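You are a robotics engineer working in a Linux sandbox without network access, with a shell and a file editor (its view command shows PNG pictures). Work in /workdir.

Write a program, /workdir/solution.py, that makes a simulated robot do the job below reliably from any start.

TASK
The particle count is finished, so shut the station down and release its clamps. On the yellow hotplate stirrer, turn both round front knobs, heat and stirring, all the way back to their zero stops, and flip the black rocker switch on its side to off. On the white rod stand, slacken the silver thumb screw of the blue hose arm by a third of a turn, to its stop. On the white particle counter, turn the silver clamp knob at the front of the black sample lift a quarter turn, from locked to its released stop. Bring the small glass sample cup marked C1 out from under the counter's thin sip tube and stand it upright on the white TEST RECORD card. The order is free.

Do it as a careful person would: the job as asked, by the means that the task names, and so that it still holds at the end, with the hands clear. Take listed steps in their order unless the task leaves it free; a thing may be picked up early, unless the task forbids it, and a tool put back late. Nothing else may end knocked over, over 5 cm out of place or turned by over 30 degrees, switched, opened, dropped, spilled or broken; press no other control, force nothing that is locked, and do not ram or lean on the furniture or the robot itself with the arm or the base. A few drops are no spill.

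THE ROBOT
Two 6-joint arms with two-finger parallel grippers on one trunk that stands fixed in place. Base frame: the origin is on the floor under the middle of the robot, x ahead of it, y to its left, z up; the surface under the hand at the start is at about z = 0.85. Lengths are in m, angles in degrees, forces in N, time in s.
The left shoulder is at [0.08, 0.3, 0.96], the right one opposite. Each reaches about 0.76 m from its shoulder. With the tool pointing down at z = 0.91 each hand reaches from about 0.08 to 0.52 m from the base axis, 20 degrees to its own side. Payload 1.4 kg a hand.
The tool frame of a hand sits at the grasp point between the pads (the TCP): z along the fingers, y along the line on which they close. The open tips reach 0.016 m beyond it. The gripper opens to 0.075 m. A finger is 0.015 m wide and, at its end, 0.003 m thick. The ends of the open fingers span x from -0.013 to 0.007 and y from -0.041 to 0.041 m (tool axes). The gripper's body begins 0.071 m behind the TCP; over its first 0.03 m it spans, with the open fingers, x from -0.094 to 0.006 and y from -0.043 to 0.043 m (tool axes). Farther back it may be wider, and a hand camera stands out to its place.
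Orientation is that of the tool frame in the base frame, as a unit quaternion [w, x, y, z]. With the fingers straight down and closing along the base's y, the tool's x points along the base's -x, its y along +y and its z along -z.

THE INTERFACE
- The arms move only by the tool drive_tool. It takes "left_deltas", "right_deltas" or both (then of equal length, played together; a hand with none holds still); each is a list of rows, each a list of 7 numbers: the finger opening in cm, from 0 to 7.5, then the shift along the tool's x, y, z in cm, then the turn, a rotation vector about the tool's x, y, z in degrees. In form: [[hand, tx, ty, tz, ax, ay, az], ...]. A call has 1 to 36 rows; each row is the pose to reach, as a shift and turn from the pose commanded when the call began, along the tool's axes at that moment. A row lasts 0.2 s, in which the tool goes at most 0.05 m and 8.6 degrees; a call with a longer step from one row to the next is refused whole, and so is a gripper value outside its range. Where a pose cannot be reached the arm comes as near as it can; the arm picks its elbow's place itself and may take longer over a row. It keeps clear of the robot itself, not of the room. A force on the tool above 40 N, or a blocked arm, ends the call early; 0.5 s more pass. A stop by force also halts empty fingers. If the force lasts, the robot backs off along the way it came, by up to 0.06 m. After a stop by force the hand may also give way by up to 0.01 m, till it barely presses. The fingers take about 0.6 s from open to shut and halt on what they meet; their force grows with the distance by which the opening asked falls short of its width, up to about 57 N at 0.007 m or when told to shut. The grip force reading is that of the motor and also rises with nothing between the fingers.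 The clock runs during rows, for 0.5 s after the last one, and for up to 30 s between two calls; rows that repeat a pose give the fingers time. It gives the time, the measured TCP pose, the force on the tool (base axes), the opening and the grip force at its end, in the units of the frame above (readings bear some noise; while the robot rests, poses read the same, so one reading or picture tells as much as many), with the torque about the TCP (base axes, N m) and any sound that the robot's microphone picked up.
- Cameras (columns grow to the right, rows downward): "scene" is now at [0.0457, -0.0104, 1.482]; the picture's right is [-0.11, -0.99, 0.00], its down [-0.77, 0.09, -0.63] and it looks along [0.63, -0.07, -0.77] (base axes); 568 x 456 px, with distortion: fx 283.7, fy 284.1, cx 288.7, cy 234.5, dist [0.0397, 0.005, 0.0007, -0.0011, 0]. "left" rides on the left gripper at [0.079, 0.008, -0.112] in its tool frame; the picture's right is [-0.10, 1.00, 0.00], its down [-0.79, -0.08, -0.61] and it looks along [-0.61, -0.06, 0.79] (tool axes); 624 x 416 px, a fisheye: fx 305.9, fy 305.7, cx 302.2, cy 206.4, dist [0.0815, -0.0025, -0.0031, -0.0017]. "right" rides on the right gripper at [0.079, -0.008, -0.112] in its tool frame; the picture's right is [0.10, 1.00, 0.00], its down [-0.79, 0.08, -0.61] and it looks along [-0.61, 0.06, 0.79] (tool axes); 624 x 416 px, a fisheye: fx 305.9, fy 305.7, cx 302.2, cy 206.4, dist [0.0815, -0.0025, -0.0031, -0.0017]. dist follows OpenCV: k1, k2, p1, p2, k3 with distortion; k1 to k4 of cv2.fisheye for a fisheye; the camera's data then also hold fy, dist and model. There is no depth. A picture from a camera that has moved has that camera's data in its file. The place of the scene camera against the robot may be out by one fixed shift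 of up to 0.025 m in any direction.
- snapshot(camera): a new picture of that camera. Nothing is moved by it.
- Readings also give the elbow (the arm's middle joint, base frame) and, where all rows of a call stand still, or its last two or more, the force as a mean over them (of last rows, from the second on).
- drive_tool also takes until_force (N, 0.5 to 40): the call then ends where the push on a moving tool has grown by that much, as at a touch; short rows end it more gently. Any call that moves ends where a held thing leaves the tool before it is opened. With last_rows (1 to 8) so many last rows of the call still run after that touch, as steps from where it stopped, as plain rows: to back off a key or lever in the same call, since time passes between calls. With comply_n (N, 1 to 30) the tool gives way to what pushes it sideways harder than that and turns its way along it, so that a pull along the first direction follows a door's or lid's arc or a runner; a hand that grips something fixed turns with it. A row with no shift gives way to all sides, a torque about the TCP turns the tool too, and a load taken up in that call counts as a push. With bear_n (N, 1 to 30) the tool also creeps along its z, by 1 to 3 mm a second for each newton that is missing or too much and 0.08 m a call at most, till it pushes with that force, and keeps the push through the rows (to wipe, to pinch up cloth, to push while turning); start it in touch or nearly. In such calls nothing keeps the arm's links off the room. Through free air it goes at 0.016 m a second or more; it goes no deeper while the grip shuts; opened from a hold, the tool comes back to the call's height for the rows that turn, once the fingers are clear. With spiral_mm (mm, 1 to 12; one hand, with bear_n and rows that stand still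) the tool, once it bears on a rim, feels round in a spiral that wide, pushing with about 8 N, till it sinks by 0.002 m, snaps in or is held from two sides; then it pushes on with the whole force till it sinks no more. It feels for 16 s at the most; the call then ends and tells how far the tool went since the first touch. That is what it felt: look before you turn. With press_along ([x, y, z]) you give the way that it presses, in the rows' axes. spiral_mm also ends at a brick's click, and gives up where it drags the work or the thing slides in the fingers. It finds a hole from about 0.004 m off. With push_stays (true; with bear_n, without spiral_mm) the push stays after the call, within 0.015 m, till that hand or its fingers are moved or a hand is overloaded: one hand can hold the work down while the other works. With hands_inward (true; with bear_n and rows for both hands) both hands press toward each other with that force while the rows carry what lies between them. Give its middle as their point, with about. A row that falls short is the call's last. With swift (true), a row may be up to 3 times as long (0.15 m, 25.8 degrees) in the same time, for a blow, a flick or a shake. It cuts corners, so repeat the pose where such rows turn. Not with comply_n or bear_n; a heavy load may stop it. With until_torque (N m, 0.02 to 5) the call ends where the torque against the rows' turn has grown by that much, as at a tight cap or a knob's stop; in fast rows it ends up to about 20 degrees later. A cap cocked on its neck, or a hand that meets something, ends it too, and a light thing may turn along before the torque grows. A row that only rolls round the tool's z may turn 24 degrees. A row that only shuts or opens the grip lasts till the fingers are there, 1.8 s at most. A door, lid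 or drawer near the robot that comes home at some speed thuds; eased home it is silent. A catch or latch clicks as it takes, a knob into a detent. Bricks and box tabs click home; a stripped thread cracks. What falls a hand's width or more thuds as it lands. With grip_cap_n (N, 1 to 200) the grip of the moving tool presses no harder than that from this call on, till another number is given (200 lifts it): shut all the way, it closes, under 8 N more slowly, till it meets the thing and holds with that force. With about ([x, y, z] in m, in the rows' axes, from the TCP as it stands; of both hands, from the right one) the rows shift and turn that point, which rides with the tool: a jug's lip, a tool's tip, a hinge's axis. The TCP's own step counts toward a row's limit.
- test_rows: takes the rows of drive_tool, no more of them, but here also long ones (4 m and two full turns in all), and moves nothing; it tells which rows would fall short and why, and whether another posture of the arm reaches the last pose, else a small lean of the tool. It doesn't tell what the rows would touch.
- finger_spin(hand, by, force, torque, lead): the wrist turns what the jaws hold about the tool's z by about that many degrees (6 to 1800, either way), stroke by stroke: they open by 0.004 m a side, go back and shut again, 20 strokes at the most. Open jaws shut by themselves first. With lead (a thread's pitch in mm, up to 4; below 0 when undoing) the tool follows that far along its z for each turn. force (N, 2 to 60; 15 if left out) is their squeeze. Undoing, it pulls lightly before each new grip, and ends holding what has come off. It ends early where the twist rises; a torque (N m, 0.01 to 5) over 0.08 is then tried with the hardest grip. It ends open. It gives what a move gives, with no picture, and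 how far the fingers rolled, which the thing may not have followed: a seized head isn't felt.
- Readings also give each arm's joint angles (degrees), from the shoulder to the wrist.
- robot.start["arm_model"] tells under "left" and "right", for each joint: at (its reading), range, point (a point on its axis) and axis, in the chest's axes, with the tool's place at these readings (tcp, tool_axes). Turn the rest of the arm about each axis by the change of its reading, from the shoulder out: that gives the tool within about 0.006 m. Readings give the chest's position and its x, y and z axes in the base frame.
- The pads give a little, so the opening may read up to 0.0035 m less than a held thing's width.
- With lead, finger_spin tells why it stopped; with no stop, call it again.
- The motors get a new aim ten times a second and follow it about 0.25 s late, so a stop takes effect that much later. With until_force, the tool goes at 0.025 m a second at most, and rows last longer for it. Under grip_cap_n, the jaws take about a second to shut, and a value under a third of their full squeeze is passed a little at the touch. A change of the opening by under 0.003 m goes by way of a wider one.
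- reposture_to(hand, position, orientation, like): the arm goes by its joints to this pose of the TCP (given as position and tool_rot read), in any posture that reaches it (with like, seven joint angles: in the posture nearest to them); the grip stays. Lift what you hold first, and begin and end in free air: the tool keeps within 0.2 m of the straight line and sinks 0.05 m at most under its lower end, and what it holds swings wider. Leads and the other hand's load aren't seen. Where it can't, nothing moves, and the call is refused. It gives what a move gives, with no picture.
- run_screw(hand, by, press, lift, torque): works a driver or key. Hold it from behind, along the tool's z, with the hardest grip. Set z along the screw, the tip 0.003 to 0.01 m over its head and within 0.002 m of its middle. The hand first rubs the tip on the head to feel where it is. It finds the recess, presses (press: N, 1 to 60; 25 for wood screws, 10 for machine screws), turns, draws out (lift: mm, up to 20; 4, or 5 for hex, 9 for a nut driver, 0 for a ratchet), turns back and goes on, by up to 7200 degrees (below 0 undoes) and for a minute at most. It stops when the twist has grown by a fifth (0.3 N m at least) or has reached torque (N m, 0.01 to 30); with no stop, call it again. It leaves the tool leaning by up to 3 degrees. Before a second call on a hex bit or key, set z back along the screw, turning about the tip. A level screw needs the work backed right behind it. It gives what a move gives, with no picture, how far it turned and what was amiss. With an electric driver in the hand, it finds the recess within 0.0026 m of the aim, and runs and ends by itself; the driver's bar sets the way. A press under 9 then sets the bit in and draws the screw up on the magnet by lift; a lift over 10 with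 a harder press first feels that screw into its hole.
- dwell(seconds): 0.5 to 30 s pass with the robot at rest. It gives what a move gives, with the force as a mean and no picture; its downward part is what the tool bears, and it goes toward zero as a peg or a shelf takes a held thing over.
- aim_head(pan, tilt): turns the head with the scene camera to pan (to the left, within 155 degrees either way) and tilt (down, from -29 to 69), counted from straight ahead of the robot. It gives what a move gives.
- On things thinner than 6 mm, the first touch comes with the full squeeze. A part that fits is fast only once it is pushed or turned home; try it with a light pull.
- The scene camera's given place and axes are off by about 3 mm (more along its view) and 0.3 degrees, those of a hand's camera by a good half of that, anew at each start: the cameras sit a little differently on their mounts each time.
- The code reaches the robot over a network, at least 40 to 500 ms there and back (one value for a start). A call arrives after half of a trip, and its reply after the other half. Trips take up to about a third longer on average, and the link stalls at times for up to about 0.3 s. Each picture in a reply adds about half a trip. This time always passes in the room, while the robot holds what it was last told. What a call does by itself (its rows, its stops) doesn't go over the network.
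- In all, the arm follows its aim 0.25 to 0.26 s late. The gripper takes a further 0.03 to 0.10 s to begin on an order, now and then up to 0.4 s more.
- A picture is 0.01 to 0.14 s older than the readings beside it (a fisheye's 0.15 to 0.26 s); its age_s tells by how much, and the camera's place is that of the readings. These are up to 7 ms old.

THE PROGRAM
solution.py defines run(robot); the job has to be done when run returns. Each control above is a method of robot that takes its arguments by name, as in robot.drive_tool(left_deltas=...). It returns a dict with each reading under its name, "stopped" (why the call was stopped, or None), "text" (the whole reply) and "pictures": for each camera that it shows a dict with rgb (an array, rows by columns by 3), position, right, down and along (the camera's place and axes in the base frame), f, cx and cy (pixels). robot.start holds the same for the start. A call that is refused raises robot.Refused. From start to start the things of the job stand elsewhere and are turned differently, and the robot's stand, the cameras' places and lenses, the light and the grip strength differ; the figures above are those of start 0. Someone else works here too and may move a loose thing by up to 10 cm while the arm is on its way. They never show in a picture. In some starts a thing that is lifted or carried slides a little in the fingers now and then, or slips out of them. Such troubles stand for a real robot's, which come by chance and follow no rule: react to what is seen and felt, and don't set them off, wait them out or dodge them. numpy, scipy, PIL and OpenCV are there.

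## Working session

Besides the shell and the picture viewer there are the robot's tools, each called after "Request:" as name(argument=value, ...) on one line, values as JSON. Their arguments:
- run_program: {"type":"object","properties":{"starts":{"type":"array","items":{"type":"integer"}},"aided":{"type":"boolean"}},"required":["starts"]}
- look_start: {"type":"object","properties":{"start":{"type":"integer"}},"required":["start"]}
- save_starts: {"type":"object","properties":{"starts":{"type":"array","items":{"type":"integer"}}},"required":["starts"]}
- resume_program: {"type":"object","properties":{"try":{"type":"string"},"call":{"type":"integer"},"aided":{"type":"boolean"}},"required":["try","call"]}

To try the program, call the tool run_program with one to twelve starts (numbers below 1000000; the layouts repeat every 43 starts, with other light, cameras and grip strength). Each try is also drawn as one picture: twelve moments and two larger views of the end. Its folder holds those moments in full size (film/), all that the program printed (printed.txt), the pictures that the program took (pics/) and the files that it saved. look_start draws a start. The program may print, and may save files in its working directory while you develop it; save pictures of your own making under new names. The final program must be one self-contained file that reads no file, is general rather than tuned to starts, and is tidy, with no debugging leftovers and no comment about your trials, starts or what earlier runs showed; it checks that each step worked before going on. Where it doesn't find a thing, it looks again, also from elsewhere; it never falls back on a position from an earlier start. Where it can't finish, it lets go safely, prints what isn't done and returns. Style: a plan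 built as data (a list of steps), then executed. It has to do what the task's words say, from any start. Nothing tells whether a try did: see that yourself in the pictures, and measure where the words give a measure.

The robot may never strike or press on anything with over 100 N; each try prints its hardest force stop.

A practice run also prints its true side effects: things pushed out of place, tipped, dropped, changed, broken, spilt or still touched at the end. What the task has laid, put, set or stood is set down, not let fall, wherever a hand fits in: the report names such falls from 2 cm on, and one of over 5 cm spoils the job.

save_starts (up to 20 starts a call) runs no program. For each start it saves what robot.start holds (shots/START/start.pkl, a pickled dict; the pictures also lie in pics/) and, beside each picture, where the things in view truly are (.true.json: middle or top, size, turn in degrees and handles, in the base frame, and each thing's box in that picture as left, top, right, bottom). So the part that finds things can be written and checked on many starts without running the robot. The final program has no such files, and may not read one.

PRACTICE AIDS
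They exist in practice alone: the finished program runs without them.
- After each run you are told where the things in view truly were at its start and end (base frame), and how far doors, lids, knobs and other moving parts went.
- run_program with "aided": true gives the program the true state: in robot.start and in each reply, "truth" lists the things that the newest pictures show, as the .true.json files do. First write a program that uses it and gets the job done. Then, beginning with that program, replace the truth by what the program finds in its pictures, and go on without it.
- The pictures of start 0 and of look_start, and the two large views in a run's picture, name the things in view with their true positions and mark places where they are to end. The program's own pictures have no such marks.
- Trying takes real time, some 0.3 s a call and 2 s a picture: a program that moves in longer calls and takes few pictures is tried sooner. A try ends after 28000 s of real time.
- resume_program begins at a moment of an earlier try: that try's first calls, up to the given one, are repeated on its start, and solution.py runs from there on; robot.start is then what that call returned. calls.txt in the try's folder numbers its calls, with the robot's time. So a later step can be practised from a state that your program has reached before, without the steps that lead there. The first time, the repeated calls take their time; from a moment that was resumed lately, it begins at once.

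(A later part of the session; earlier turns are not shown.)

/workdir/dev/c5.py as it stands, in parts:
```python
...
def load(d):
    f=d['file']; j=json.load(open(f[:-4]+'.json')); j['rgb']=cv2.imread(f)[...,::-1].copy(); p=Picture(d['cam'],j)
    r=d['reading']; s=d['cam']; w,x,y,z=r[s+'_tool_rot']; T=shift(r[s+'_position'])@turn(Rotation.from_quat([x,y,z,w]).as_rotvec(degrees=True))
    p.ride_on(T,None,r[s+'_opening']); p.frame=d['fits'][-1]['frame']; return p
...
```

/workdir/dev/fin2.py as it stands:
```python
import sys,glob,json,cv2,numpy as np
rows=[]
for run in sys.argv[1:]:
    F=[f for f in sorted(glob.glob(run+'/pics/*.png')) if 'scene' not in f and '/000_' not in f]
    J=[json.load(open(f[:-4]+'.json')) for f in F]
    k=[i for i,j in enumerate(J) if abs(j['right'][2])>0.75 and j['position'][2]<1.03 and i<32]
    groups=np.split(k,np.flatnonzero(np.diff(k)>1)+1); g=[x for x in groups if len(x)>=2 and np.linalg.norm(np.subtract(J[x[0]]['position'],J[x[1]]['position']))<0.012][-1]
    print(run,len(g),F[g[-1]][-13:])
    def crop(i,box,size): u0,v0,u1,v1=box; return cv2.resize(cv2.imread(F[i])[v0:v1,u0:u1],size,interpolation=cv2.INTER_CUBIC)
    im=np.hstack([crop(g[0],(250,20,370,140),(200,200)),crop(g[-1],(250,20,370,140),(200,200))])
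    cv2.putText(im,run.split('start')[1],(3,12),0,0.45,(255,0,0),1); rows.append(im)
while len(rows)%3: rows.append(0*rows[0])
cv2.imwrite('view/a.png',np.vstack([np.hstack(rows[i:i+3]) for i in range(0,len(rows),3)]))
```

View /workdir/view/a.png

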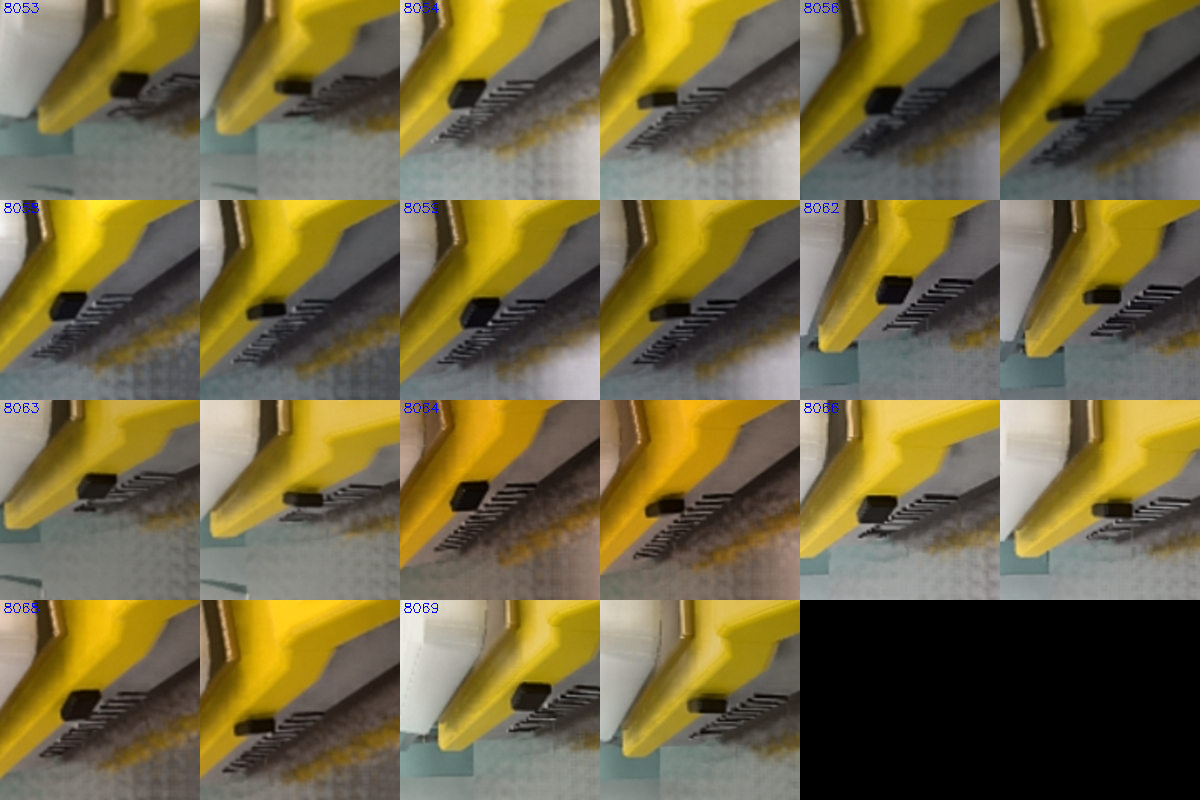

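Request:
run_program(starts=[8071,8072,8073,8074,8076,8077,8078,8079,8080,8081,8082])

```text
start 8071: the program ran to its end; ended at 436 s after 226 calls; force stops 0; side effects: none; picture: runs/055_start8071/film.png
truly, at the start (base frame, m): heat knob middle [0.548, 0.191, 0.901], turned to 120.0 degrees (shut 0.0, open 270.0); stirring knob middle [0.551, 0.107, 0.901], turned to 135.0 degrees (shut 0.0, open 270.0); arm thumb screw middle [0.655, -0.008, 1.152], turned to 0.0 degrees (shut 0.0, open 120.0); sample cup middle [0.563, -0.33, 0.892], turned -5.0 degrees; test record card middle [0.411, -0.063, 0.851], turned -106.0 degrees; sample lift middle [0.584, -0.352, 0.884], slid to -0.0 (shut 0.0, open 0.035); control key middle [0.513, -0.542, 0.873], slid to -0.0 (shut 0.0, open 0.003); shift key middle [0.533, -0.549, 0.874], slid to -0.0 (shut 0.0, open 0.003); caps lock key middle [0.551, -0.541, 0.876], slid to -0.0 (shut 0.0, open 0.003); function key middle [0.516, -0.563, 0.873], slid to -0.0 (shut 0.0, open 0.003); tab key middle [0.57, -0.537, 0.878], slid to -0.0 (shut 0.0, open 0.003); grave key middle [0.588, -0.53, 0.88], slid to -0.0 (shut 0.0, open 0.003); system key middle [0.518, -0.582, 0.873], slid to -0.0 (shut 0.0, open 0.003); escape key middle [0.605, -0.527, 0.882], slid to -0.0 (shut 0.0, open 0.003); letter a key middle [0.554, -0.567, 0.876], slid to -0.0 (shut 0.0, open 0.003); letter z key middle [0.537, -0.579, 0.874], slid to -0.0 (shut 0.0, open 0.003)
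truly, at the end (base frame, m): heat knob middle [0.548, 0.191, 0.901], turned to 0.0 degrees (shut 0.0, open 270.0); stirring knob middle [0.551, 0.107, 0.901], turned to 0.0 degrees (shut 0.0, open 270.0); stirrer power switch middle [0.676, 0.261, 0.902], turned to -13.0 degrees (shut -13.0, open 13.0); arm thumb screw middle [0.654, -0.007, 1.084], turned to 120.0 degrees (shut 0.0, open 120.0); lift clamp knob middle [0.543, -0.394, 0.902], turned to 90.0 degrees (shut 0.0, open 90.0); sample cup middle [0.411, -0.062, 0.87], turned -6.0 degrees; test record card middle [0.412, -0.062, 0.851], turned -106.0 degrees; control key middle [0.513, -0.542, 0.873], slid to -0.0 (shut 0.0, open 0.003); function key middle [0.516, -0.563, 0.873], slid to -0.0 (shut 0.0, open 0.003); shift key middle [0.533, -0.549, 0.874], slid to -0.0 (shut 0.0, open 0.003); system key middle [0.518, -0.582, 0.873], slid to -0.0 (shut 0.0, open 0.003); sample lift middle [0.584, -0.352, 0.884], slid to -0.0 (shut 0.0, open 0.035); caps lock key middle [0.551, -0.541, 0.876], slid to -0.0 (shut 0.0, open 0.003); alt key middle [0.521, -0.6, 0.873], slid to -0.0 (shut 0.0, open 0.003); letter z key middle [0.537, -0.579, 0.874], slid to -0.0 (shut 0.0, open 0.003); tab key middle [0.57, -0.537, 0.878], slid to -0.0 (shut 0.0, open 0.003)
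truly, parts that move: heat knob turns from 0 (shut) to 270 (open) degrees: 120 at the start, -0 to 120 on the way, 0 at the end; stirring knob turns from 0 (shut) to 270 (open) degrees: 135 at the start, -0 to 135 on the way, 0 at the end; arm thumb screw turns from 0 (shut) to 120 (open) degrees: 0 at the start, 0 to 120 on the way, 120 at the end; sample lift slides from 0 (shut) to 35 (open) mm: -0 at the start, -0 to -0 on the way, -0 at the end; control key slides from 0 (shut) to 3 (open) mm: -0 at the start, -0 to -0 on the way, -0 at the end; shift key slides from 0 (shut) to 3 (open) mm: -0 at the start, -0 to -0 on the way, -0 at the end; caps lock key slides from 0 (shut) to 3 (open) mm: -0 at the start, -0 to -0 on the way, -0 at the end; function key slides from 0 (shut) to 3 (open) mm: -0 at the start, -0 to -0 on the way, -0 at the end

start 8072: the program ran to its end; ended at 349 s after 215 calls; force stops 0; side effects: none; picture: runs/055_start8072/film.png
truly, at the start (base frame, m): heat knob middle [0.598, 0.191, 0.901], turned to 120.0 degrees (shut 0.0, open 270.0); stirring knob middle [0.601, 0.107, 0.901], turned to 135.0 degrees (shut 0.0, open 270.0); arm thumb screw middle [0.705, -0.008, 1.152], turned to 0.0 degrees (shut 0.0, open 120.0); lift clamp knob middle [0.593, -0.394, 0.902], turned to 0.0 degrees (shut 0.0, open 90.0); sample cup middle [0.606, -0.334, 0.892], turned 90.0 degrees; test record card middle [0.505, -0.067, 0.851], turned 86.0 degrees; sample lift middle [0.634, -0.352, 0.884], slid to -0.0 (shut 0.0, open 0.035); control key middle [0.563, -0.542, 0.873], slid to -0.0 (shut 0.0, open 0.003); shift key middle [0.583, -0.549, 0.874], slid to -0.0 (shut 0.0, open 0.003); function key middle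 [0.566, -0.563, 0.873], slid to -0.0 (shut 0.0, open 0.003); caps lock key middle [0.601, -0.541, 0.876], slid to -0.0 (shut 0.0, open 0.003); tab key middle [0.62, -0.537, 0.878], slid to -0.0 (shut 0.0, open 0.003); system key middle [0.568, -0.582, 0.873], slid to -0.0 (shut 0.0, open 0.003); grave key middle [0.638, -0.53, 0.88], slid to -0.0 (shut 0.0, open 0.003); letter z key middle [0.587, -0.579, 0.874], slid to -0.0 (shut 0.0, open 0.003); letter a key middle [0.604, -0.567, 0.876], slid to -0.0 (shut 0.0, open 0.003)
truly, at the end (base frame, m): heat knob middle [0.598, 0.191, 0.901], turned to 0.0 degrees (shut 0.0, open 270.0); stirring knob middle [0.601, 0.107, 0.901], turned to 0.0 degrees (shut 0.0, open 270.0); stirrer power switch middle [0.726, 0.261, 0.902], turned to -13.0 degrees (shut -13.0, open 13.0); arm thumb screw middle [0.707, -0.01, 1.086], turned to 120.0 degrees (shut 0.0, open 120.0); lift clamp knob middle [0.593, -0.394, 0.902], turned to 90.0 degrees (shut 0.0, open 90.0); sample cup middle [0.508, -0.066, 0.87], turned 89.0 degrees; test record card middle [0.506, -0.066, 0.851], turned 86.0 degrees; control key middle [0.563, -0.542, 0.873], slid to -0.0 (shut 0.0, open 0.003); function key middle [0.566, -0.563, 0.873], slid to -0.0 (shut 0.0, open 0.003); shift key middle [0.583, -0.549, 0.874], slid to -0.0 (shut 0.0, open 0.003); system key middle [0.568, -0.582, 0.873], slid to -0.0 (shut 0.0, open 0.003); sample lift middle [0.634, -0.352, 0.884], slid to -0.0 (shut 0.0, open 0.035); caps lock key middle [0.601, -0.541, 0.876], slid to -0.0 (shut 0.0, open 0.003); alt key middle [0.571, -0.6, 0.873], slid to -0.0 (shut 0.0, open 0.003); letter z key middle [0.587, -0.579, 0.874], slid to -0.0 (shut 0.0, open 0.003); letter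 a key middle [0.604, -0.567, 0.876], slid to -0.0 (shut 0.0, open 0.003)
truly, parts that move: heat knob turns from 0 (shut) to 270 (open) degrees: 120 at the start, -0 to 120 on the way, 0 at the end; stirring knob turns from 0 (shut) to 270 (open) degrees: 135 at the start, -0 to 135 on the way, 0 at the end; arm thumb screw turns from 0 (shut) to 120 (open) degrees: 0 at the start, 0 to 120 on the way, 120 at the end; lift clamp knob turns from 0 (shut) to 90 (open) degrees: 0 at the start, 0 to 90 on the way, 90 at the end; sample lift slides from 0 (shut) to 35 (open) mm: -0 at the start, -0 to 0.5 on the way, -0 at the end; control key slides from 0 (shut) to 3 (open) mm: -0 at the start, -0 to -0 on the way, -0 at the end; shift key slides from 0 (shut) to 3 (open) mm: -0 at the start, -0 to -0 on the way, -0 at the end; function key slides from 0 (shut) to 3 (open) mm: -0 at the start, -0 to -0 on the way, -0 at the end

start 8073: the program ran to its end; ended at 341 s after 208 calls; force stops 0; side effects: none; picture: runs/055_start8073/film.png
truly, at the start (base frame, m): heat knob middle [0.548, 0.141, 0.901], turned to 120.0 degrees (shut 0.0, open 270.0); stirring knob middle [0.551, 0.057, 0.901], turned to 135.0 degrees (shut 0.0, open 270.0); arm thumb screw middle [0.655, -0.058, 1.152], turned to 0.0 degrees (shut 0.0, open 120.0); lift clamp knob middle [0.543, -0.444, 0.902], turned to 0.0 degrees (shut 0.0, open 90.0); sample cup middle [0.568, -0.329, 0.892], turned 75.0 degrees; test record card middle [0.403, -0.283, 0.851], turned 180.0 degrees; sample lift middle [0.584, -0.402, 0.884], slid to -0.0 (shut 0.0, open 0.035); control key middle [0.513, -0.592, 0.873], slid to -0.0 (shut 0.0, open 0.003); shift key middle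 [0.533, -0.599, 0.874], slid to -0.0 (shut 0.0, open 0.003); caps lock key middle [0.551, -0.591, 0.876], slid to -0.0 (shut 0.0, open 0.003); tab key middle [0.57, -0.587, 0.878], slid to -0.0 (shut 0.0, open 0.003); function key middle [0.516, -0.613, 0.873], slid to -0.0 (shut 0.0, open 0.003); grave key middle [0.588, -0.58, 0.88], slid to -0.0 (shut 0.0, open 0.003); escape key middle [0.605, -0.577, 0.882], slid to -0.0 (shut 0.0, open 0.003); system key middle [0.518, -0.632, 0.873], slid to -0.0 (shut 0.0, open 0.003); letter a key middle [0.554, -0.617, 0.876], slid to -0.0 (shut 0.0, open 0.003)
truly, at the end (base frame, m): heat knob middle [0.548, 0.141, 0.901], turned to 0.0 degrees (shut 0.0, open 270.0); stirring knob middle [0.551, 0.057, 0.901], turned to 0.0 degrees (shut 0.0, open 270.0); arm thumb screw middle [0.655, -0.058, 1.085], turned to 119.9 degrees (shut 0.0, open 120.0); lift clamp knob middle [0.543, -0.444, 0.902], turned to 90.0 degrees (shut 0.0, open 90.0); sample cup middle [0.405, -0.279, 0.87], turned 75.0 degrees; test record card middle [0.407, -0.282, 0.851], turned -180.0 degrees; sample lift middle [0.584, -0.402, 0.884], slid to -0.0 (shut 0.0, open 0.035); control key middle [0.513, -0.592, 0.873], slid to -0.0 (shut 0.0, open 0.003); function key middle [0.516, -0.613, 0.873], slid to -0.0 (shut 0.0, open 0.003); shift key middle [0.533, -0.599, 0.874], slid to -0.0 (shut 0.0, open 0.003); caps lock key middle [0.551, -0.591, 0.876], slid to -0.0 (shut 0.0, open 0.003); system key middle [0.518, -0.632, 0.873], slid to -0.0 (shut 0.0, open 0.003); tab key middle [0.57, -0.587, 0.878], slid to -0.0 (shut 0.0, open 0.003); letter z key middle [0.537, -0.629, 0.874], slid to -0.0 (shut 0.0, open 0.003); alt key middle [0.521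, -0.65, 0.873], slid to -0.0 (shut 0.0, open 0.003); letter a key middle [0.554, -0.617, 0.876], slid to -0.0 (shut 0.0, open 0.003)
truly, parts that move: heat knob turns from 0 (shut) to 270 (open) degrees: 120 at the start, -0 to 120.1 on the way, 0 at the end; stirring knob turns from 0 (shut) to 270 (open) degrees: 135 at the start, -0 to 135 on the way, 0 at the end; arm thumb screw turns from 0 (shut) to 120 (open) degrees: 0 at the start, 0 to 120 on the way, 119.9 at the end; lift clamp knob turns from 0 (shut) to 90 (open) degrees: 0 at the start, 0 to 90 on the way, 90 at the end; sample lift slides from 0 (shut) to 35 (open) mm: -0 at the start, -0 to -0 on the way, -0 at the end; control key slides from 0 (shut) to 3 (open) mm: -0 at the start, -0 to -0 on the way, -0 at the end; shift key slides from 0 (shut) to 3 (open) mm: -0 at the start, -0 to -0 on the way, -0 at the end; caps lock key slides from 0 (shut) to 3 (open) mm: -0 at the start, -0 to -0 on the way, -0 at the end

start 8074: the program ran to its end; ended at 487 s after 258 calls; force stops 0; side effects: none; picture: runs/055_start8074/film.png
truly, at the start (base frame, m): heat knob middle [0.648, 0.141, 0.901], turned to 120.0 degrees (shut 0.0, open 270.0); stirring knob middle [0.651, 0.057, 0.901], turned to 135.0 degrees (shut 0.0, open 270.0); arm thumb screw middle [0.755, -0.058, 1.152], turned to 0.0 degrees (shut 0.0, open 120.0); lift clamp knob middle [0.643, -0.444, 0.902], turned to 0.0 degrees (shut 0.0, open 90.0); sample cup middle [0.669, -0.374, 0.892], turned -71.0 degrees; test record card middle [0.582, -0.103, 0.851], turned -179.0 degrees; sample lift middle [0.684, -0.402, 0.884], slid to -0.0 (shut 0.0, open 0.035); control key middle [0.613, -0.592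, 0.873], slid to -0.0 (shut 0.0, open 0.003); shift key middle [0.633, -0.599, 0.874], slid to -0.0 (shut 0.0, open 0.003); function key middle [0.616, -0.613, 0.873], slid to -0.0 (shut 0.0, open 0.003); caps lock key middle [0.651, -0.591, 0.876], slid to -0.0 (shut 0.0, open 0.003); tab key middle [0.67, -0.587, 0.878], slid to -0.0 (shut 0.0, open 0.003); system key middle [0.618, -0.632, 0.873], slid to -0.0 (shut 0.0, open 0.003); grave key middle [0.688, -0.58, 0.88], slid to -0.0 (shut 0.0, open 0.003); letter z key middle [0.637, -0.629, 0.874], slid to -0.0 (shut 0.0, open 0.003); letter a key middle [0.654, -0.617, 0.876], slid to -0.0 (shut 0.0, open 0.003)
truly, at the end (base frame, m): heat knob middle [0.648, 0.141, 0.901], turned to 0.1 degrees (shut 0.0, open 270.0); stirring knob middle [0.651, 0.057, 0.901], turned to 0.0 degrees (shut 0.0, open 270.0); arm thumb screw middle [0.756, -0.057, 1.082], turned to 120.0 degrees (shut 0.0, open 120.0); lift clamp knob middle [0.643, -0.444, 0.902], turned to 90.0 degrees (shut 0.0, open 90.0); sample cup middle [0.581, -0.105, 0.87], turned -75.0 degrees; test record card middle [0.584, -0.102, 0.851], turned -179.0 degrees
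truly, parts that move: heat knob turns from 0 (shut) to 270 (open) degrees: 120 at the start, -0 to 120 on the way, 0.1 at the end; stirring knob turns from 0 (shut) to 270 (open) degrees: 135 at the start, -0 to 135 on the way, 0 at the end; arm thumb screw turns from 0 (shut) to 120 (open) degrees: 0 at the start, 0 to 120 on the way, 120 at the end; lift clamp knob turns from 0 (shut) to 90 (open) degrees: 0 at the start, 0 to 90 on the way, 90 at the end; sample lift slides from 0 (shut) to 35 (open) mm: -0 at the start, -0 to -0 on the way, -0 at the end; control key slides from 0 (shut) to 3 (open) mm: -0 at the start, -0 to -0 on the way, -0 at the end; shift key slides from 0 (shut) to 3 (open) mm: -0 at the start, -0 to -0 on the way, -0 at the end; function key slides from 0 (shut) to 3 (open) mm: -0 at the start, -0 to -0 on the way, -0 at the end

start 8076: the program ran to its end; ended at 347 s after 224 calls; force stops 0; side effects: none; picture: runs/055_start8076/film.png
truly, at the start (base frame, m): heat knob middle [0.598, 0.291, 0.901], turned to 120.0 degrees (shut 0.0, open 270.0); stirring knob middle [0.601, 0.207, 0.901], turned to 135.0 degrees (shut 0.0, open 270.0); arm thumb screw middle [0.705, 0.092, 1.152], turned to 0.0 degrees (shut 0.0, open 120.0); lift clamp knob middle [0.593, -0.294, 0.902], turned to 0.0 degrees (shut 0.0, open 90.0); sample cup middle [0.635, -0.179, 0.892], turned 91.0 degrees; test record card middle [0.455, -0.112, 0.851], turned -27.0 degrees; sample lift middle [0.634, -0.252, 0.884], slid to -0.0 (shut 0.0, open 0.035); caps lock key middle [0.601, -0.441, 0.876], slid to -0.0 (shut 0.0, open 0.003); system key middle [0.568, -0.482, 0.873], slid to -0.0 (shut 0.0, open 0.003); tab key middle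 [0.62, -0.437, 0.878], slid to -0.0 (shut 0.0, open 0.003); letter z key middle [0.587, -0.479, 0.874], slid to -0.0 (shut 0.0, open 0.003); alt key middle [0.571, -0.5, 0.873], slid to -0.0 (shut 0.0, open 0.003); letter a key middle [0.604, -0.467, 0.876], slid to -0.0 (shut 0.0, open 0.003); grave key middle [0.638, -0.43, 0.88], slid to -0.0 (shut 0.0, open 0.003); letter x key middle [0.589, -0.498, 0.874], slid to -0.0 (shut 0.0, open 0.003); letter s key middle [0.607, -0.486, 0.876], slid to -0.0 (shut 0.0, open 0.003)
truly, at the end (base frame, m): heat knob middle [0.598, 0.291, 0.901], turned to 0.0 degrees (shut 0.0, open 270.0); stirring knob middle [0.601, 0.207, 0.901], turned to 0.0 degrees (shut 0.0, open 270.0); stirrer power switch middle [0.726, 0.361, 0.902], turned to -13.0 degrees (shut -13.0, open 13.0); arm thumb screw middle [0.705, 0.091, 1.088], turned to 120.0 degrees (shut 0.0, open 120.0); lift clamp knob middle [0.593, -0.294, 0.902], turned to 90.0 degrees (shut 0.0, open 90.0); sample cup middle [0.458, -0.111, 0.87], turned 90.0 degrees; test record card middle [0.457, -0.112, 0.851], turned -27.0 degrees; control key middle [0.563, -0.442, 0.873], slid to -0.0 (shut 0.0, open 0.003); function key middle [0.566, -0.463, 0.873], slid to -0.0 (shut 0.0, open 0.003); system key middle [0.568, -0.482, 0.873], slid to -0.0 (shut 0.0, open 0.003); shift key middle [0.583, -0.449, 0.874], slid to -0.0 (shut 0.0, open 0.003); alt key middle [0.571, -0.5, 0.873], slid to -0.0 (shut 0.0, open 0.003); letter z key middle [0.587, -0.479, 0.874], slid to -0.0 (shut 0.0, open 0.003); caps lock key middle [0.601, -0.441, 0.876], slid to -0.0 (shut 0.0, open 0.003); letter x key middle [0.589, -0.498, 0.874], slid to -0.0 (shut 0.0, open 0.003); letter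 a key middle [0.604, -0.467, 0.876], slid to -0.0 (shut 0.0, open 0.003)
truly, parts that move: heat knob turns from 0 (shut) to 270 (open) degrees: 120 at the start, -0 to 120.9 on the way, 0 at the end; stirring knob turns from 0 (shut) to 270 (open) degrees: 135 at the start, -0 to 135 on the way, 0 at the end; arm thumb screw turns from 0 (shut) to 120 (open) degrees: 0 at the start, 0 to 120 on the way, 120 at the end; lift clamp knob turns from 0 (shut) to 90 (open) degrees: 0 at the start, 0 to 90 on the way, 90 at the end; sample lift slides from 0 (shut) to 35 (open) mm: -0 at the start, -0 to -0 on the way, -0 at the end; caps lock key slides from 0 (shut) to 3 (open) mm: -0 at the start, -0 to -0 on the way, -0 at the end; system key slides from 0 (shut) to 3 (open) mm: -0 at the start, -0 to -0 on the way, -0 at the end; tab key slides from 0 (shut) to 3 (open) mm: -0 at the start, -0 to -0 on the way, -0 at the end

start 8077: the program ran to its end; ended at 445 s after 228 calls; force stops 0; side effects: none; picture: runs/055_start8077/film.png
truly, at the start (base frame, m): heat knob middle [0.648, 0.241, 0.901], turned to 120.0 degrees (shut 0.0, open 270.0); stirring knob middle [0.651, 0.157, 0.901], turned to 135.0 degrees (shut 0.0, open 270.0); arm thumb screw middle [0.755, 0.042, 1.152], turned to 0.0 degrees (shut 0.0, open 120.0); lift clamp knob middle [0.643, -0.344, 0.902], turned to 0.0 degrees (shut 0.0, open 90.0); sample cup middle [0.663, -0.251, 0.892], turned 16.0 degrees; test record card middle [0.547, -0.112, 0.851], turned 160.0 degrees; sample lift middle [0.684, -0.302, 0.884], slid to -0.0 (shut 0.0, open 0.035); control key middle [0.613, -0.492, 0.873], slid to -0.0 (shut 0.0, open 0.003); function key middle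 [0.616, -0.513, 0.873], slid to -0.0 (shut 0.0, open 0.003); shift key middle [0.633, -0.499, 0.874], slid to -0.0 (shut 0.0, open 0.003); caps lock key middle [0.651, -0.491, 0.876], slid to -0.0 (shut 0.0, open 0.003); system key middle [0.618, -0.532, 0.873], slid to -0.0 (shut 0.0, open 0.003); tab key middle [0.67, -0.487, 0.878], slid to -0.0 (shut 0.0, open 0.003); letter z key middle [0.637, -0.529, 0.874], slid to -0.0 (shut 0.0, open 0.003); alt key middle [0.621, -0.55, 0.873], slid to -0.0 (shut 0.0, open 0.003); letter a key middle [0.654, -0.517, 0.876], slid to -0.0 (shut 0.0, open 0.003)
truly, at the end (base frame, m): heat knob middle [0.648, 0.241, 0.901], turned to 0.0 degrees (shut 0.0, open 270.0); stirring knob middle [0.651, 0.157, 0.901], turned to 0.0 degrees (shut 0.0, open 270.0); stirrer power switch middle [0.776, 0.311, 0.902], turned to -13.0 degrees (shut -13.0, open 13.0); arm thumb screw middle [0.756, 0.042, 1.083], turned to 120.0 degrees (shut 0.0, open 120.0); lift clamp knob middle [0.643, -0.344, 0.902], turned to 90.0 degrees (shut 0.0, open 90.0); sample cup middle [0.548, -0.111, 0.87], turned 16.0 degrees; test record card middle [0.551, -0.111, 0.851], turned 160.0 degrees; control key middle [0.613, -0.492, 0.873], slid to -0.0 (shut 0.0, open 0.003); function key middle [0.616, -0.513, 0.873], slid to -0.0 (shut 0.0, open 0.003); system key middle [0.618, -0.532, 0.873], slid to -0.0 (shut 0.0, open 0.003); shift key middle [0.633, -0.499, 0.874], slid to -0.0 (shut 0.0, open 0.003); alt key middle [0.621, -0.55, 0.873], slid to -0.0 (shut 0.0, open 0.003)
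truly, parts that move: heat knob turns from 0 (shut) to 270 (open) degrees: 120 at the start, -0 to 120 on the way, 0 at the end; stirring knob turns from 0 (shut) to 270 (open) degrees: 135 at the start, -0 to 135 on the way, 0 at the end; arm thumb screw turns from 0 (shut) to 120 (open) degrees: 0 at the start, 0 to 120 on the way, 120 at the end; lift clamp knob turns from 0 (shut) to 90 (open) degrees: 0 at the start, 0 to 90 on the way, 90 at the end; sample lift slides from 0 (shut) to 35 (open) mm: -0 at the start, -0 to -0 on the way, -0 at the end; control key slides from 0 (shut) to 3 (open) mm: -0 at the start, -0 to -0 on the way, -0 at the end; function key slides from 0 (shut) to 3 (open) mm: -0 at the start, -0 to -0 on the way, -0 at the end; shift key slides from 0 (shut) to 3 (open) mm: -0 at the start, -0 to -0 on the way, -0 at the end

start 8078: the program ran to its end; ended at 444 s after 242 calls; force stops 0; side effects: none; picture: runs/055_start8078/film.png
truly, at the start (base frame, m): heat knob middle [0.648, 0.041, 0.901], turned to 120.0 degrees (shut 0.0, open 270.0); stirring knob middle [0.651, -0.043, 0.901], turned to 135.0 degrees (shut 0.0, open 270.0); stirrer power switch middle [0.775, 0.111, 0.902], turned to 13.0 degrees (shut -13.0, open 13.0); arm thumb screw middle [0.755, -0.158, 1.152], turned to 0.0 degrees (shut 0.0, open 120.0); lift clamp knob middle [0.643, -0.544, 0.902], turned to 0.0 degrees (shut 0.0, open 90.0); sample cup middle [0.669, -0.469, 0.892], turned 131.0 degrees; test record card middle [0.566, -0.372, 0.851], turned 81.0 degrees; sample lift middle [0.684, -0.502, 0.884], slid to -0.0 (shut 0.0, open 0.035); control key middle [0.613, -0.692, 0.873], slid to -0.0 (shut 0.0, open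 0.003)
truly, at the end (base frame, m): heat knob middle [0.648, 0.041, 0.901], turned to 0.0 degrees (shut 0.0, open 270.0); stirring knob middle [0.651, -0.043, 0.901], turned to 0.0 degrees (shut 0.0, open 270.0); stirrer power switch middle [0.776, 0.111, 0.902], turned to -13.0 degrees (shut -13.0, open 13.0); arm thumb screw middle [0.756, -0.154, 1.078], turned to 120.0 degrees (shut 0.0, open 120.0); lift clamp knob middle [0.643, -0.544, 0.902], turned to 90.0 degrees (shut 0.0, open 90.0); sample cup middle [0.573, -0.37, 0.87], turned 128.0 degrees; test record card middle [0.568, -0.372, 0.851], turned 81.0 degrees
truly, parts that move: heat knob turns from 0 (shut) to 270 (open) degrees: 120 at the start, -0 to 120 on the way, 0 at the end; stirring knob turns from 0 (shut) to 270 (open) degrees: 135 at the start, -0 to 135 on the way, 0 at the end; stirrer power switch turns from -13 (shut) to 13 (open) degrees: 13 at the start, -13 to 13 on the way, -13 at the end; arm thumb screw turns from 0 (shut) to 120 (open) degrees: 0 at the start, 0 to 120 on the way, 120 at the end; lift clamp knob turns from 0 (shut) to 90 (open) degrees: 0 at the start, 0 to 90 on the way, 90 at the end; sample lift slides from 0 (shut) to 35 (open) mm: -0 at the start, -0 to -0 on the way, -0 at the end; control key slides from 0 (shut) to 3 (open) mm: -0 at the start, -0 to -0 on the way, -0 at the end; blue hose arm turns from 0 (shut) to 110 (open) degrees: 0 at the start, 0 to 0 on the way, 0 at the end

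start 8079: the program ran to its end; ended at 393 s after 231 calls; force stops 0; side effects: none; picture: runs/055_start8079/film.png
truly, at the start (base frame, m): heat knob middle [0.548, 0.141, 0.901], turned to 120.0 degrees (shut 0.0, open 270.0); stirring knob middle [0.551, 0.057, 0.901], turned to 135.0 degrees (shut 0.0, open 270.0); arm thumb screw middle [0.655, -0.058, 1.152], turned to 0.0 degrees (shut 0.0, open 120.0); lift clamp knob middle [0.543, -0.444, 0.902], turned to 0.0 degrees (shut 0.0, open 90.0); sample cup middle [0.582, -0.356, 0.892], turned -157.0 degrees; test record card middle [0.439, -0.179, 0.851], turned 65.0 degrees; sample lift middle [0.584, -0.402, 0.884], slid to -0.0 (shut 0.0, open 0.035); control key middle [0.513, -0.592, 0.873], slid to -0.0 (shut 0.0, open 0.003); shift key middle [0.533, -0.599, 0.874], slid to -0.0 (shut 0.0, open 0.003); caps lock key middle [0.551, -0.591, 0.876], slid to -0.0 (shut 0.0, open 0.003); tab key middle [0.57, -0.587, 0.878], slid to -0.0 (shut 0.0, open 0.003); function key middle [0.516, -0.613, 0.873], slid to -0.0 (shut 0.0, open 0.003); grave key middle [0.588, -0.58, 0.88], slid to -0.0 (shut 0.0, open 0.003); escape key middle [0.605, -0.577, 0.882], slid to -0.0 (shut 0.0, open 0.003); system key middle [0.518, -0.632, 0.873], slid to -0.0 (shut 0.0, open 0.003); letter a key middle [0.554, -0.617, 0.876], slid to -0.0 (shut 0.0, open 0.003)
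truly, at the end (base frame, m): heat knob middle [0.548, 0.141, 0.901], turned to 0.0 degrees (shut 0.0, open 270.0); stirring knob middle [0.551, 0.057, 0.901], turned to 0.1 degrees (shut 0.0, open 270.0); arm thumb screw middle [0.655, -0.058, 1.084], turned to 120.0 degrees (shut 0.0, open 120.0); lift clamp knob middle [0.543, -0.444, 0.902], turned to 90.0 degrees (shut 0.0, open 90.0); sample cup middle [0.439, -0.18, 0.87], turned -158.0 degrees; test record card middle [0.442, -0.178, 0.851], turned 65.0 degrees; sample lift middle [0.584, -0.402, 0.884], slid to -0.0 (shut 0.0, open 0.035); control key middle [0.513, -0.592, 0.873], slid to -0.0 (shut 0.0, open 0.003); function key middle [0.516, -0.613, 0.873], slid to -0.0 (shut 0.0, open 0.003); shift key middle [0.533, -0.599, 0.874], slid to -0.0 (shut 0.0, open 0.003); caps lock key middle [0.551, -0.591, 0.876], slid to -0.0 (shut 0.0, open 0.003); system key middle [0.518, -0.632, 0.873], slid to -0.0 (shut 0.0, open 0.003); tab key middle [0.57, -0.587, 0.878], slid to -0.0 (shut 0.0, open 0.003); letter z key middle [0.537, -0.629, 0.874], slid to -0.0 (shut 0.0, open 0.003); alt key middle [0.521, -0.65, 0.873], slid to -0.0 (shut 0.0, open 0.003); letter a key middle [0.554, -0.617, 0.876], slid to -0.0 (shut 0.0, open 0.003)
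truly, parts that move: heat knob turns from 0 (shut) to 270 (open) degrees: 120 at the start, -0 to 120 on the way, 0 at the end; stirring knob turns from 0 (shut) to 270 (open) degrees: 135 at the start, -0 to 135 on the way, 0.1 at the end; arm thumb screw turns from 0 (shut) to 120 (open) degrees: 0 at the start, 0 to 120 on the way, 120 at the end; lift clamp knob turns from 0 (shut) to 90 (open) degrees: 0 at the start, 0 to 90 on the way, 90 at the end; sample lift slides from 0 (shut) to 35 (open) mm: -0 at the start, -0 to -0 on the way, -0 at the end; control key slides from 0 (shut) to 3 (open) mm: -0 at the start, -0 to -0 on the way, -0 at the end; shift key slides from 0 (shut) to 3 (open) mm: -0 at the start, -0 to -0 on the way, -0 at the end; caps lock key slides from 0 (shut) to 3 (open) mm: -0 at the start, -0 to -0 on the way, -0 at the end

start 8080: the program ran to its end; ended at 408 s after 236 calls; force stops 0; side effects: none; picture: runs/055_start8080/film.png
truly, at the start (base frame, m): heat knob middle [0.598, 0.191, 0.901], turned to 120.0 degrees (shut 0.0, open 270.0); stirring knob middle [0.601, 0.107, 0.901], turned to 135.0 degrees (shut 0.0, open 270.0); arm thumb screw middle [0.705, -0.008, 1.152], turned to 0.0 degrees (shut 0.0, open 120.0); sample cup middle [0.632, -0.287, 0.892], turned -124.0 degrees; test record card middle [0.482, -0.092, 0.851], turned 130.0 degrees; sample lift middle [0.634, -0.352, 0.884], slid to -0.0 (shut 0.0, open 0.035); control key middle [0.563, -0.542, 0.873], slid to -0.0 (shut 0.0, open 0.003); shift key middle [0.583, -0.549, 0.874], slid to -0.0 (shut 0.0, open 0.003); function key middle [0.566, -0.563, 0.873], slid to -0.0 (shut 0.0, open 0.003); caps lock key middle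 [0.601, -0.541, 0.876], slid to -0.0 (shut 0.0, open 0.003); tab key middle [0.62, -0.537, 0.878], slid to -0.0 (shut 0.0, open 0.003); system key middle [0.568, -0.582, 0.873], slid to -0.0 (shut 0.0, open 0.003); grave key middle [0.638, -0.53, 0.88], slid to -0.0 (shut 0.0, open 0.003); letter z key middle [0.587, -0.579, 0.874], slid to -0.0 (shut 0.0, open 0.003); letter a key middle [0.604, -0.567, 0.876], slid to -0.0 (shut 0.0, open 0.003); escape key middle [0.655, -0.527, 0.882], slid to -0.0 (shut 0.0, open 0.003)
truly, at the end (base frame, m): heat knob middle [0.598, 0.191, 0.901], turned to 0.0 degrees (shut 0.0, open 270.0); stirring knob middle [0.601, 0.107, 0.901], turned to 0.0 degrees (shut 0.0, open 270.0); arm thumb screw middle [0.706, -0.006, 1.079], turned to 120.0 degrees (shut 0.0, open 120.0); lift clamp knob middle [0.593, -0.394, 0.902], turned to 90.0 degrees (shut 0.0, open 90.0); sample cup middle [0.483, -0.089, 0.87], turned -124.0 degrees; test record card middle [0.484, -0.091, 0.851], turned 130.0 degrees; control key middle [0.563, -0.542, 0.873], slid to -0.0 (shut 0.0, open 0.003); function key middle [0.566, -0.563, 0.873], slid to -0.0 (shut 0.0, open 0.003); shift key middle [0.583, -0.549, 0.874], slid to -0.0 (shut 0.0, open 0.003); system key middle [0.568, -0.582, 0.873], slid to -0.0 (shut 0.0, open 0.003); caps lock key middle [0.601, -0.541, 0.876], slid to -0.0 (shut 0.0, open 0.003); sample lift middle [0.634, -0.352, 0.884], slid to -0.0 (shut 0.0, open 0.035); alt key middle [0.571, -0.6, 0.873], slid to -0.0 (shut 0.0, open 0.003); letter z key middle [0.587, -0.579, 0.874], slid to -0.0 (shut 0.0, open 0.003); letter a key middle [0.604, -0.567, 0.876], slid to -0.0 (shut 0.0, open 0.003); tab key middle [0.62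, -0.537, 0.878], slid to -0.0 (shut 0.0, open 0.003)
truly, parts that move: heat knob turns from 0 (shut) to 270 (open) degrees: 120 at the start, -0 to 120 on the way, 0 at the end; stirring knob turns from 0 (shut) to 270 (open) degrees: 135 at the start, -0 to 135 on the way, 0 at the end; arm thumb screw turns from 0 (shut) to 120 (open) degrees: 0 at the start, 0 to 120 on the way, 120 at the end; sample lift slides from 0 (shut) to 35 (open) mm: -0 at the start, -0 to -0 on the way, -0 at the end; control key slides from 0 (shut) to 3 (open) mm: -0 at the start, -0 to -0 on the way, -0 at the end; shift key slides from 0 (shut) to 3 (open) mm: -0 at the start, -0 to -0 on the way, -0 at the end; function key slides from 0 (shut) to 3 (open) mm: -0 at the start, -0 to -0 on the way, -0 at the end; caps lock key slides from 0 (shut) to 3 (open) mm: -0 at the start, -0 to -0 on the way, -0 at the end

start 8081: the program ran to its end; ended at 580 s after 316 calls; force stops 0; side effects: none; picture: runs/055_start8081/film.png
truly, at the start (base frame, m): heat knob middle [0.648, 0.141, 0.901], turned to 120.0 degrees (shut 0.0, open 270.0); stirring knob middle [0.651, 0.057, 0.901], turned to 135.0 degrees (shut 0.0, open 270.0); arm thumb screw middle [0.755, -0.058, 1.152], turned to 0.0 degrees (shut 0.0, open 120.0); lift clamp knob middle [0.643, -0.444, 0.902], turned to 0.0 degrees (shut 0.0, open 90.0); sample cup middle [0.665, -0.334, 0.892], turned 26.0 degrees; test record card middle [0.571, -0.078, 0.851], turned -13.0 degrees; sample lift middle [0.684, -0.402, 0.884], slid to -0.0 (shut 0.0, open 0.035); control key middle [0.613, -0.592, 0.873], slid to -0.0 (shut 0.0, open 0.003); shift key middle [0.633, -0.599, 0.874], slid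 to -0.0 (shut 0.0, open 0.003); function key middle [0.616, -0.613, 0.873], slid to -0.0 (shut 0.0, open 0.003); caps lock key middle [0.651, -0.591, 0.876], slid to -0.0 (shut 0.0, open 0.003); tab key middle [0.67, -0.587, 0.878], slid to -0.0 (shut 0.0, open 0.003); system key middle [0.618, -0.632, 0.873], slid to -0.0 (shut 0.0, open 0.003); grave key middle [0.688, -0.58, 0.88], slid to -0.0 (shut 0.0, open 0.003); letter z key middle [0.637, -0.629, 0.874], slid to -0.0 (shut 0.0, open 0.003); letter a key middle [0.654, -0.617, 0.876], slid to -0.0 (shut 0.0, open 0.003)
truly, at the end (base frame, m): heat knob middle [0.648, 0.141, 0.901], turned to 0.0 degrees (shut 0.0, open 270.0); stirring knob middle [0.651, 0.057, 0.901], turned to 0.0 degrees (shut 0.0, open 270.0); arm thumb screw middle [0.757, -0.055, 1.078], turned to 120.0 degrees (shut 0.0, open 120.0); lift clamp knob middle [0.643, -0.444, 0.902], turned to 90.0 degrees (shut 0.0, open 90.0); sample cup middle [0.57, -0.078, 0.87], turned 25.0 degrees; test record card middle [0.572, -0.077, 0.851], turned -13.0 degrees
truly, parts that move: heat knob turns from 0 (shut) to 270 (open) degrees: 120 at the start, -0 to 120 on the way, 0 at the end; stirring knob turns from 0 (shut) to 270 (open) degrees: 135 at the start, -0 to 135 on the way, 0 at the end; arm thumb screw turns from 0 (shut) to 120 (open) degrees: 0 at the start, 0 to 120 on the way, 120 at the end; lift clamp knob turns from 0 (shut) to 90 (open) degrees: 0 at the start, 0 to 90 on the way, 90 at the end; sample lift slides from 0 (shut) to 35 (open) mm: -0 at the start, -0 to -0 on the way, -0 at the end; control key slides from 0 (shut) to 3 (open) mm: -0 at the start, -0 to -0 on the way, -0 at the end; shift key slides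 from 0 (shut) to 3 (open) mm: -0 at the start, -0 to -0 on the way, -0 at the end; function key slides from 0 (shut) to 3 (open) mm: -0 at the start, -0 to -0 on the way, -0 at the end

start 8082: the program ran to its end; ended at 354 s after 212 calls; force stops 0; side effects: none; picture: runs/055_start8082/film.png
truly, at the start (base frame, m): heat knob middle [0.598, 0.191, 0.901], turned to 120.0 degrees (shut 0.0, open 270.0); stirring knob middle [0.601, 0.107, 0.901], turned to 135.0 degrees (shut 0.0, open 270.0); arm thumb screw middle [0.705, -0.008, 1.152], turned to 0.0 degrees (shut 0.0, open 120.0); lift clamp knob middle [0.593, -0.394, 0.902], turned to 0.0 degrees (shut 0.0, open 90.0); sample cup middle [0.619, -0.282, 0.892], turned 95.0 degrees; test record card middle [0.53, -0.148, 0.851], turned 26.0 degrees; sample lift middle [0.634, -0.352, 0.884], slid to -0.0 (shut 0.0, open 0.035); control key middle [0.563, -0.542, 0.873], slid to -0.0 (shut 0.0, open 0.003); shift key middle [0.583, -0.549, 0.874], slid to -0.0 (shut 0.0, open 0.003); function key middle [0.566, -0.563, 0.873], slid to -0.0 (shut 0.0, open 0.003); caps lock key middle [0.601, -0.541, 0.876], slid to -0.0 (shut 0.0, open 0.003); tab key middle [0.62, -0.537, 0.878], slid to -0.0 (shut 0.0, open 0.003); system key middle [0.568, -0.582, 0.873], slid to -0.0 (shut 0.0, open 0.003); grave key middle [0.638, -0.53, 0.88], slid to -0.0 (shut 0.0, open 0.003); letter z key middle [0.587, -0.579, 0.874], slid to -0.0 (shut 0.0, open 0.003); letter a key middle [0.604, -0.567, 0.876], slid to -0.0 (shut 0.0, open 0.003)
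truly, at the end (base frame, m): heat knob middle [0.598, 0.191, 0.901], turned to 0.0 degrees (shut 0.0, open 270.0); stirring knob middle [0.601, 0.107, 0.901], turned to 0.0 degrees (shut 0.0, open 270.0); arm thumb screw middle [0.706, -0.007, 1.082], turned to 120.0 degrees (shut 0.0, open 120.0); lift clamp knob middle [0.593, -0.394, 0.902], turned to 90.0 degrees (shut 0.0, open 90.0); sample cup middle [0.526, -0.148, 0.87], turned 96.0 degrees; test record card middle [0.531, -0.148, 0.851], turned 26.0 degrees; control key middle [0.563, -0.542, 0.873], slid to -0.0 (shut 0.0, open 0.003); function key middle [0.566, -0.563, 0.873], slid to -0.0 (shut 0.0, open 0.003); shift key middle [0.583, -0.549, 0.874], slid to -0.0 (shut 0.0, open 0.003); system key middle [0.568, -0.582, 0.873], slid to -0.0 (shut 0.0, open 0.003); caps lock key middle [0.601, -0.541, 0.876], slid to -0.0 (shut 0.0, open 0.003); sample lift middle [0.634, -0.352, 0.884], slid to -0.0 (shut 0.0, open 0.035); alt key middle [0.571, -0.6, 0.873], slid to -0.0 (shut 0.0, open 0.003); letter z key middle [0.587, -0.579, 0.874], slid to -0.0 (shut 0.0, open 0.003); letter a key middle [0.604, -0.567, 0.876], slid to -0.0 (shut 0.0, open 0.003); tab key middle [0.62, -0.537, 0.878], slid to -0.0 (shut 0.0, open 0.003)
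truly, parts that move: heat knob turns from 0 (shut) to 270 (open) degrees: 120 at the start, -0 to 120 on the way, 0 at the end; stirring knob turns from 0 (shut) to 270 (open) degrees: 135 at the start, -0 to 135 on the way, 0 at the end; arm thumb screw turns from 0 (shut) to 120 (open) degrees: 0 at the start, 0 to 120 on the way, 120 at the end; lift clamp knob turns from 0 (shut) to 90 (open) degrees: 0 at the start, 0 to 90 on the way, 90 at the end; sample lift slides from 0 (shut) to 35 (open) mm: -0 at the start, -0 to -0 on the way, -0 at the end; control key slides from 0 (shut) to 3 (open) mm: -0 at the start, -0 to -0 on the way, -0 at the end; shift key slides from 0 (shut) to 3 (open) mm: -0 at the start, -0 to -0 on the way, -0 at the end; function key slides from 0 (shut) to 3 (open) mm: -0 at the start, -0 to -0 on the way, -0 at the end
```

```bash
cd /workdir && for d in runs/055_*; do echo -n "$(wc -c < $d/printed.txt) "; done; echo; cat runs/055_*/printed.txt | sort | uniq -c | head; python dev/fin2.py runs/055_* | wc -l
```

```text
0 0 0 0 0 0 0 0 0 0 0 
11
```

View /workdir/view/a.png

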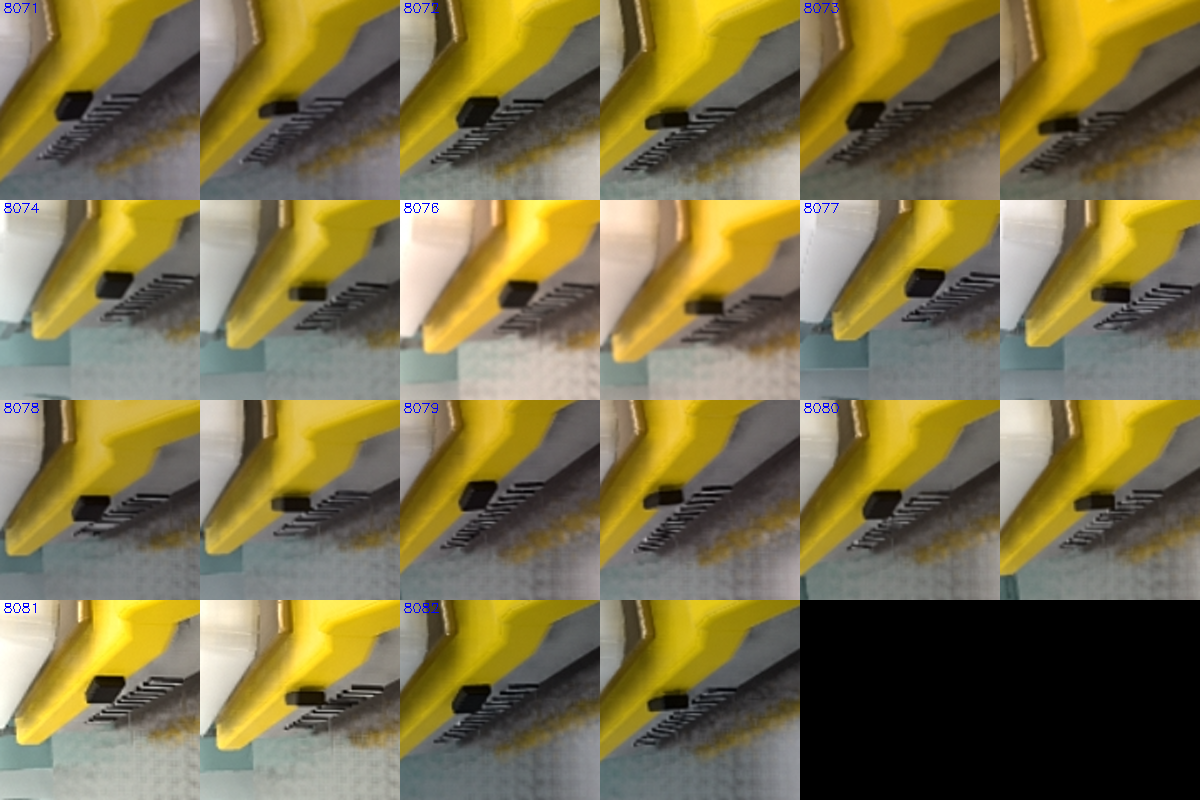

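```bash
cd /workdir && head -5 runs/055_start8081/calls.txt | cut -c1-200; python - <<'E'
import glob,json,os,numpy as np
for run in ('runs/055_start8081',):
    for f in sorted(glob.glob(run+'/pics/*.json')):
        j=json.load(open(f)); print(os.path.basename(f)[:5],np.round(j['position'],2).tolist(),end='; ')
E
```

```text
1 1.8 s drive_tool
2 3.6 s drive_tool
3 6.8 s drive_tool
4 10.1 s drive_tool
5 11.4 s dwell
000_l [0.32, 0.31, 1.0]; 000_r [0.32, -0.31, 1.0]; 000_s [0.05, -0.0, 1.49]; 007_s [0.05, -0.0, 1.49]; 011_l [0.42, 0.1, 0.99]; 015_l [0.57, 0.28, 1.06]; 019_l [0.59, 0.26, 1.01]; 037_l [0.44, 0.1, 0.99]; 041_l [0.44, 0.1, 0.99]; 045_l [0.6, 0.24, 1.01]; 049_l [0.62, 0.21, 0.97]; 062_l [0.44, 0.1, 0.99]; 066_l [0.48, 0.14, 1.0]; 070_l [0.51, 0.14, 0.96]; 082_l [0.44, 0.1, 0.99]; 086_l [0.58, 0.25, 0.96]; 098_l [0.58, 0.24, 0.96]; 101_l [0.58, 0.24, 0.96]; 113_l [0.58, 0.24, 0.96]; 116_l [0.58, 0.25, 0.96]; 128_l [0.58, 0.24, 0.96]; 131_l [0.58, 0.24, 0.96]; 142_l [0.58, 0.24, 0.96]; 146_l [0.58, 0.25, 0.96]; 157_l [0.58, 0.24, 0.96]; 160_l [0.58, 0.24, 0.96]; 179_l [0.58, 0.25, 0.96]; 183_l [0.58, 0.24, 0.96]; 194_l [0.58, 0.24, 0.96]; 197_l [0.44, 0.1, 0.99]; 202_r [0.49, -0.04, 1.12]; 205_r [0.59, 0.03, 1.04]; 209_r [0.64, 0.01, 1.05]; 241_r [0.51, -0.05, 1.06]; 245_r [0.56, 0.02, 1.07]; 248_r [0.6, 0.02, 1.08]; 259_r [0.51, -0.05, 1.05]; 262_r [0.44, -0.41, 1.0]; 265_r [0.39, -0.17, 1.02]; 269_r [0.47, -0.33, 0.97]; 272_r [0.51, -0.33, 0.93]; 293_r [0.43, -0.08, 0.92]; 313_r [0.37, -0.09, 1.02]; 316_r [0.38, -0.09, 0.99]; 320_r [0.42, -0.47, 0.9]; 323_r [0.47, -0.45, 0.89]; 334_r [0.44, -0.41, 1.0]; 337_r [0.43, -0.46, 0.91]; 340_r [0.47, -0.45, 0.89]; 353_r [0.44, -0.41, 1.0]; 356_r [0.37, -0.09, 1.01]; 359_r [0.39, -0.09, 0.99]; 
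```

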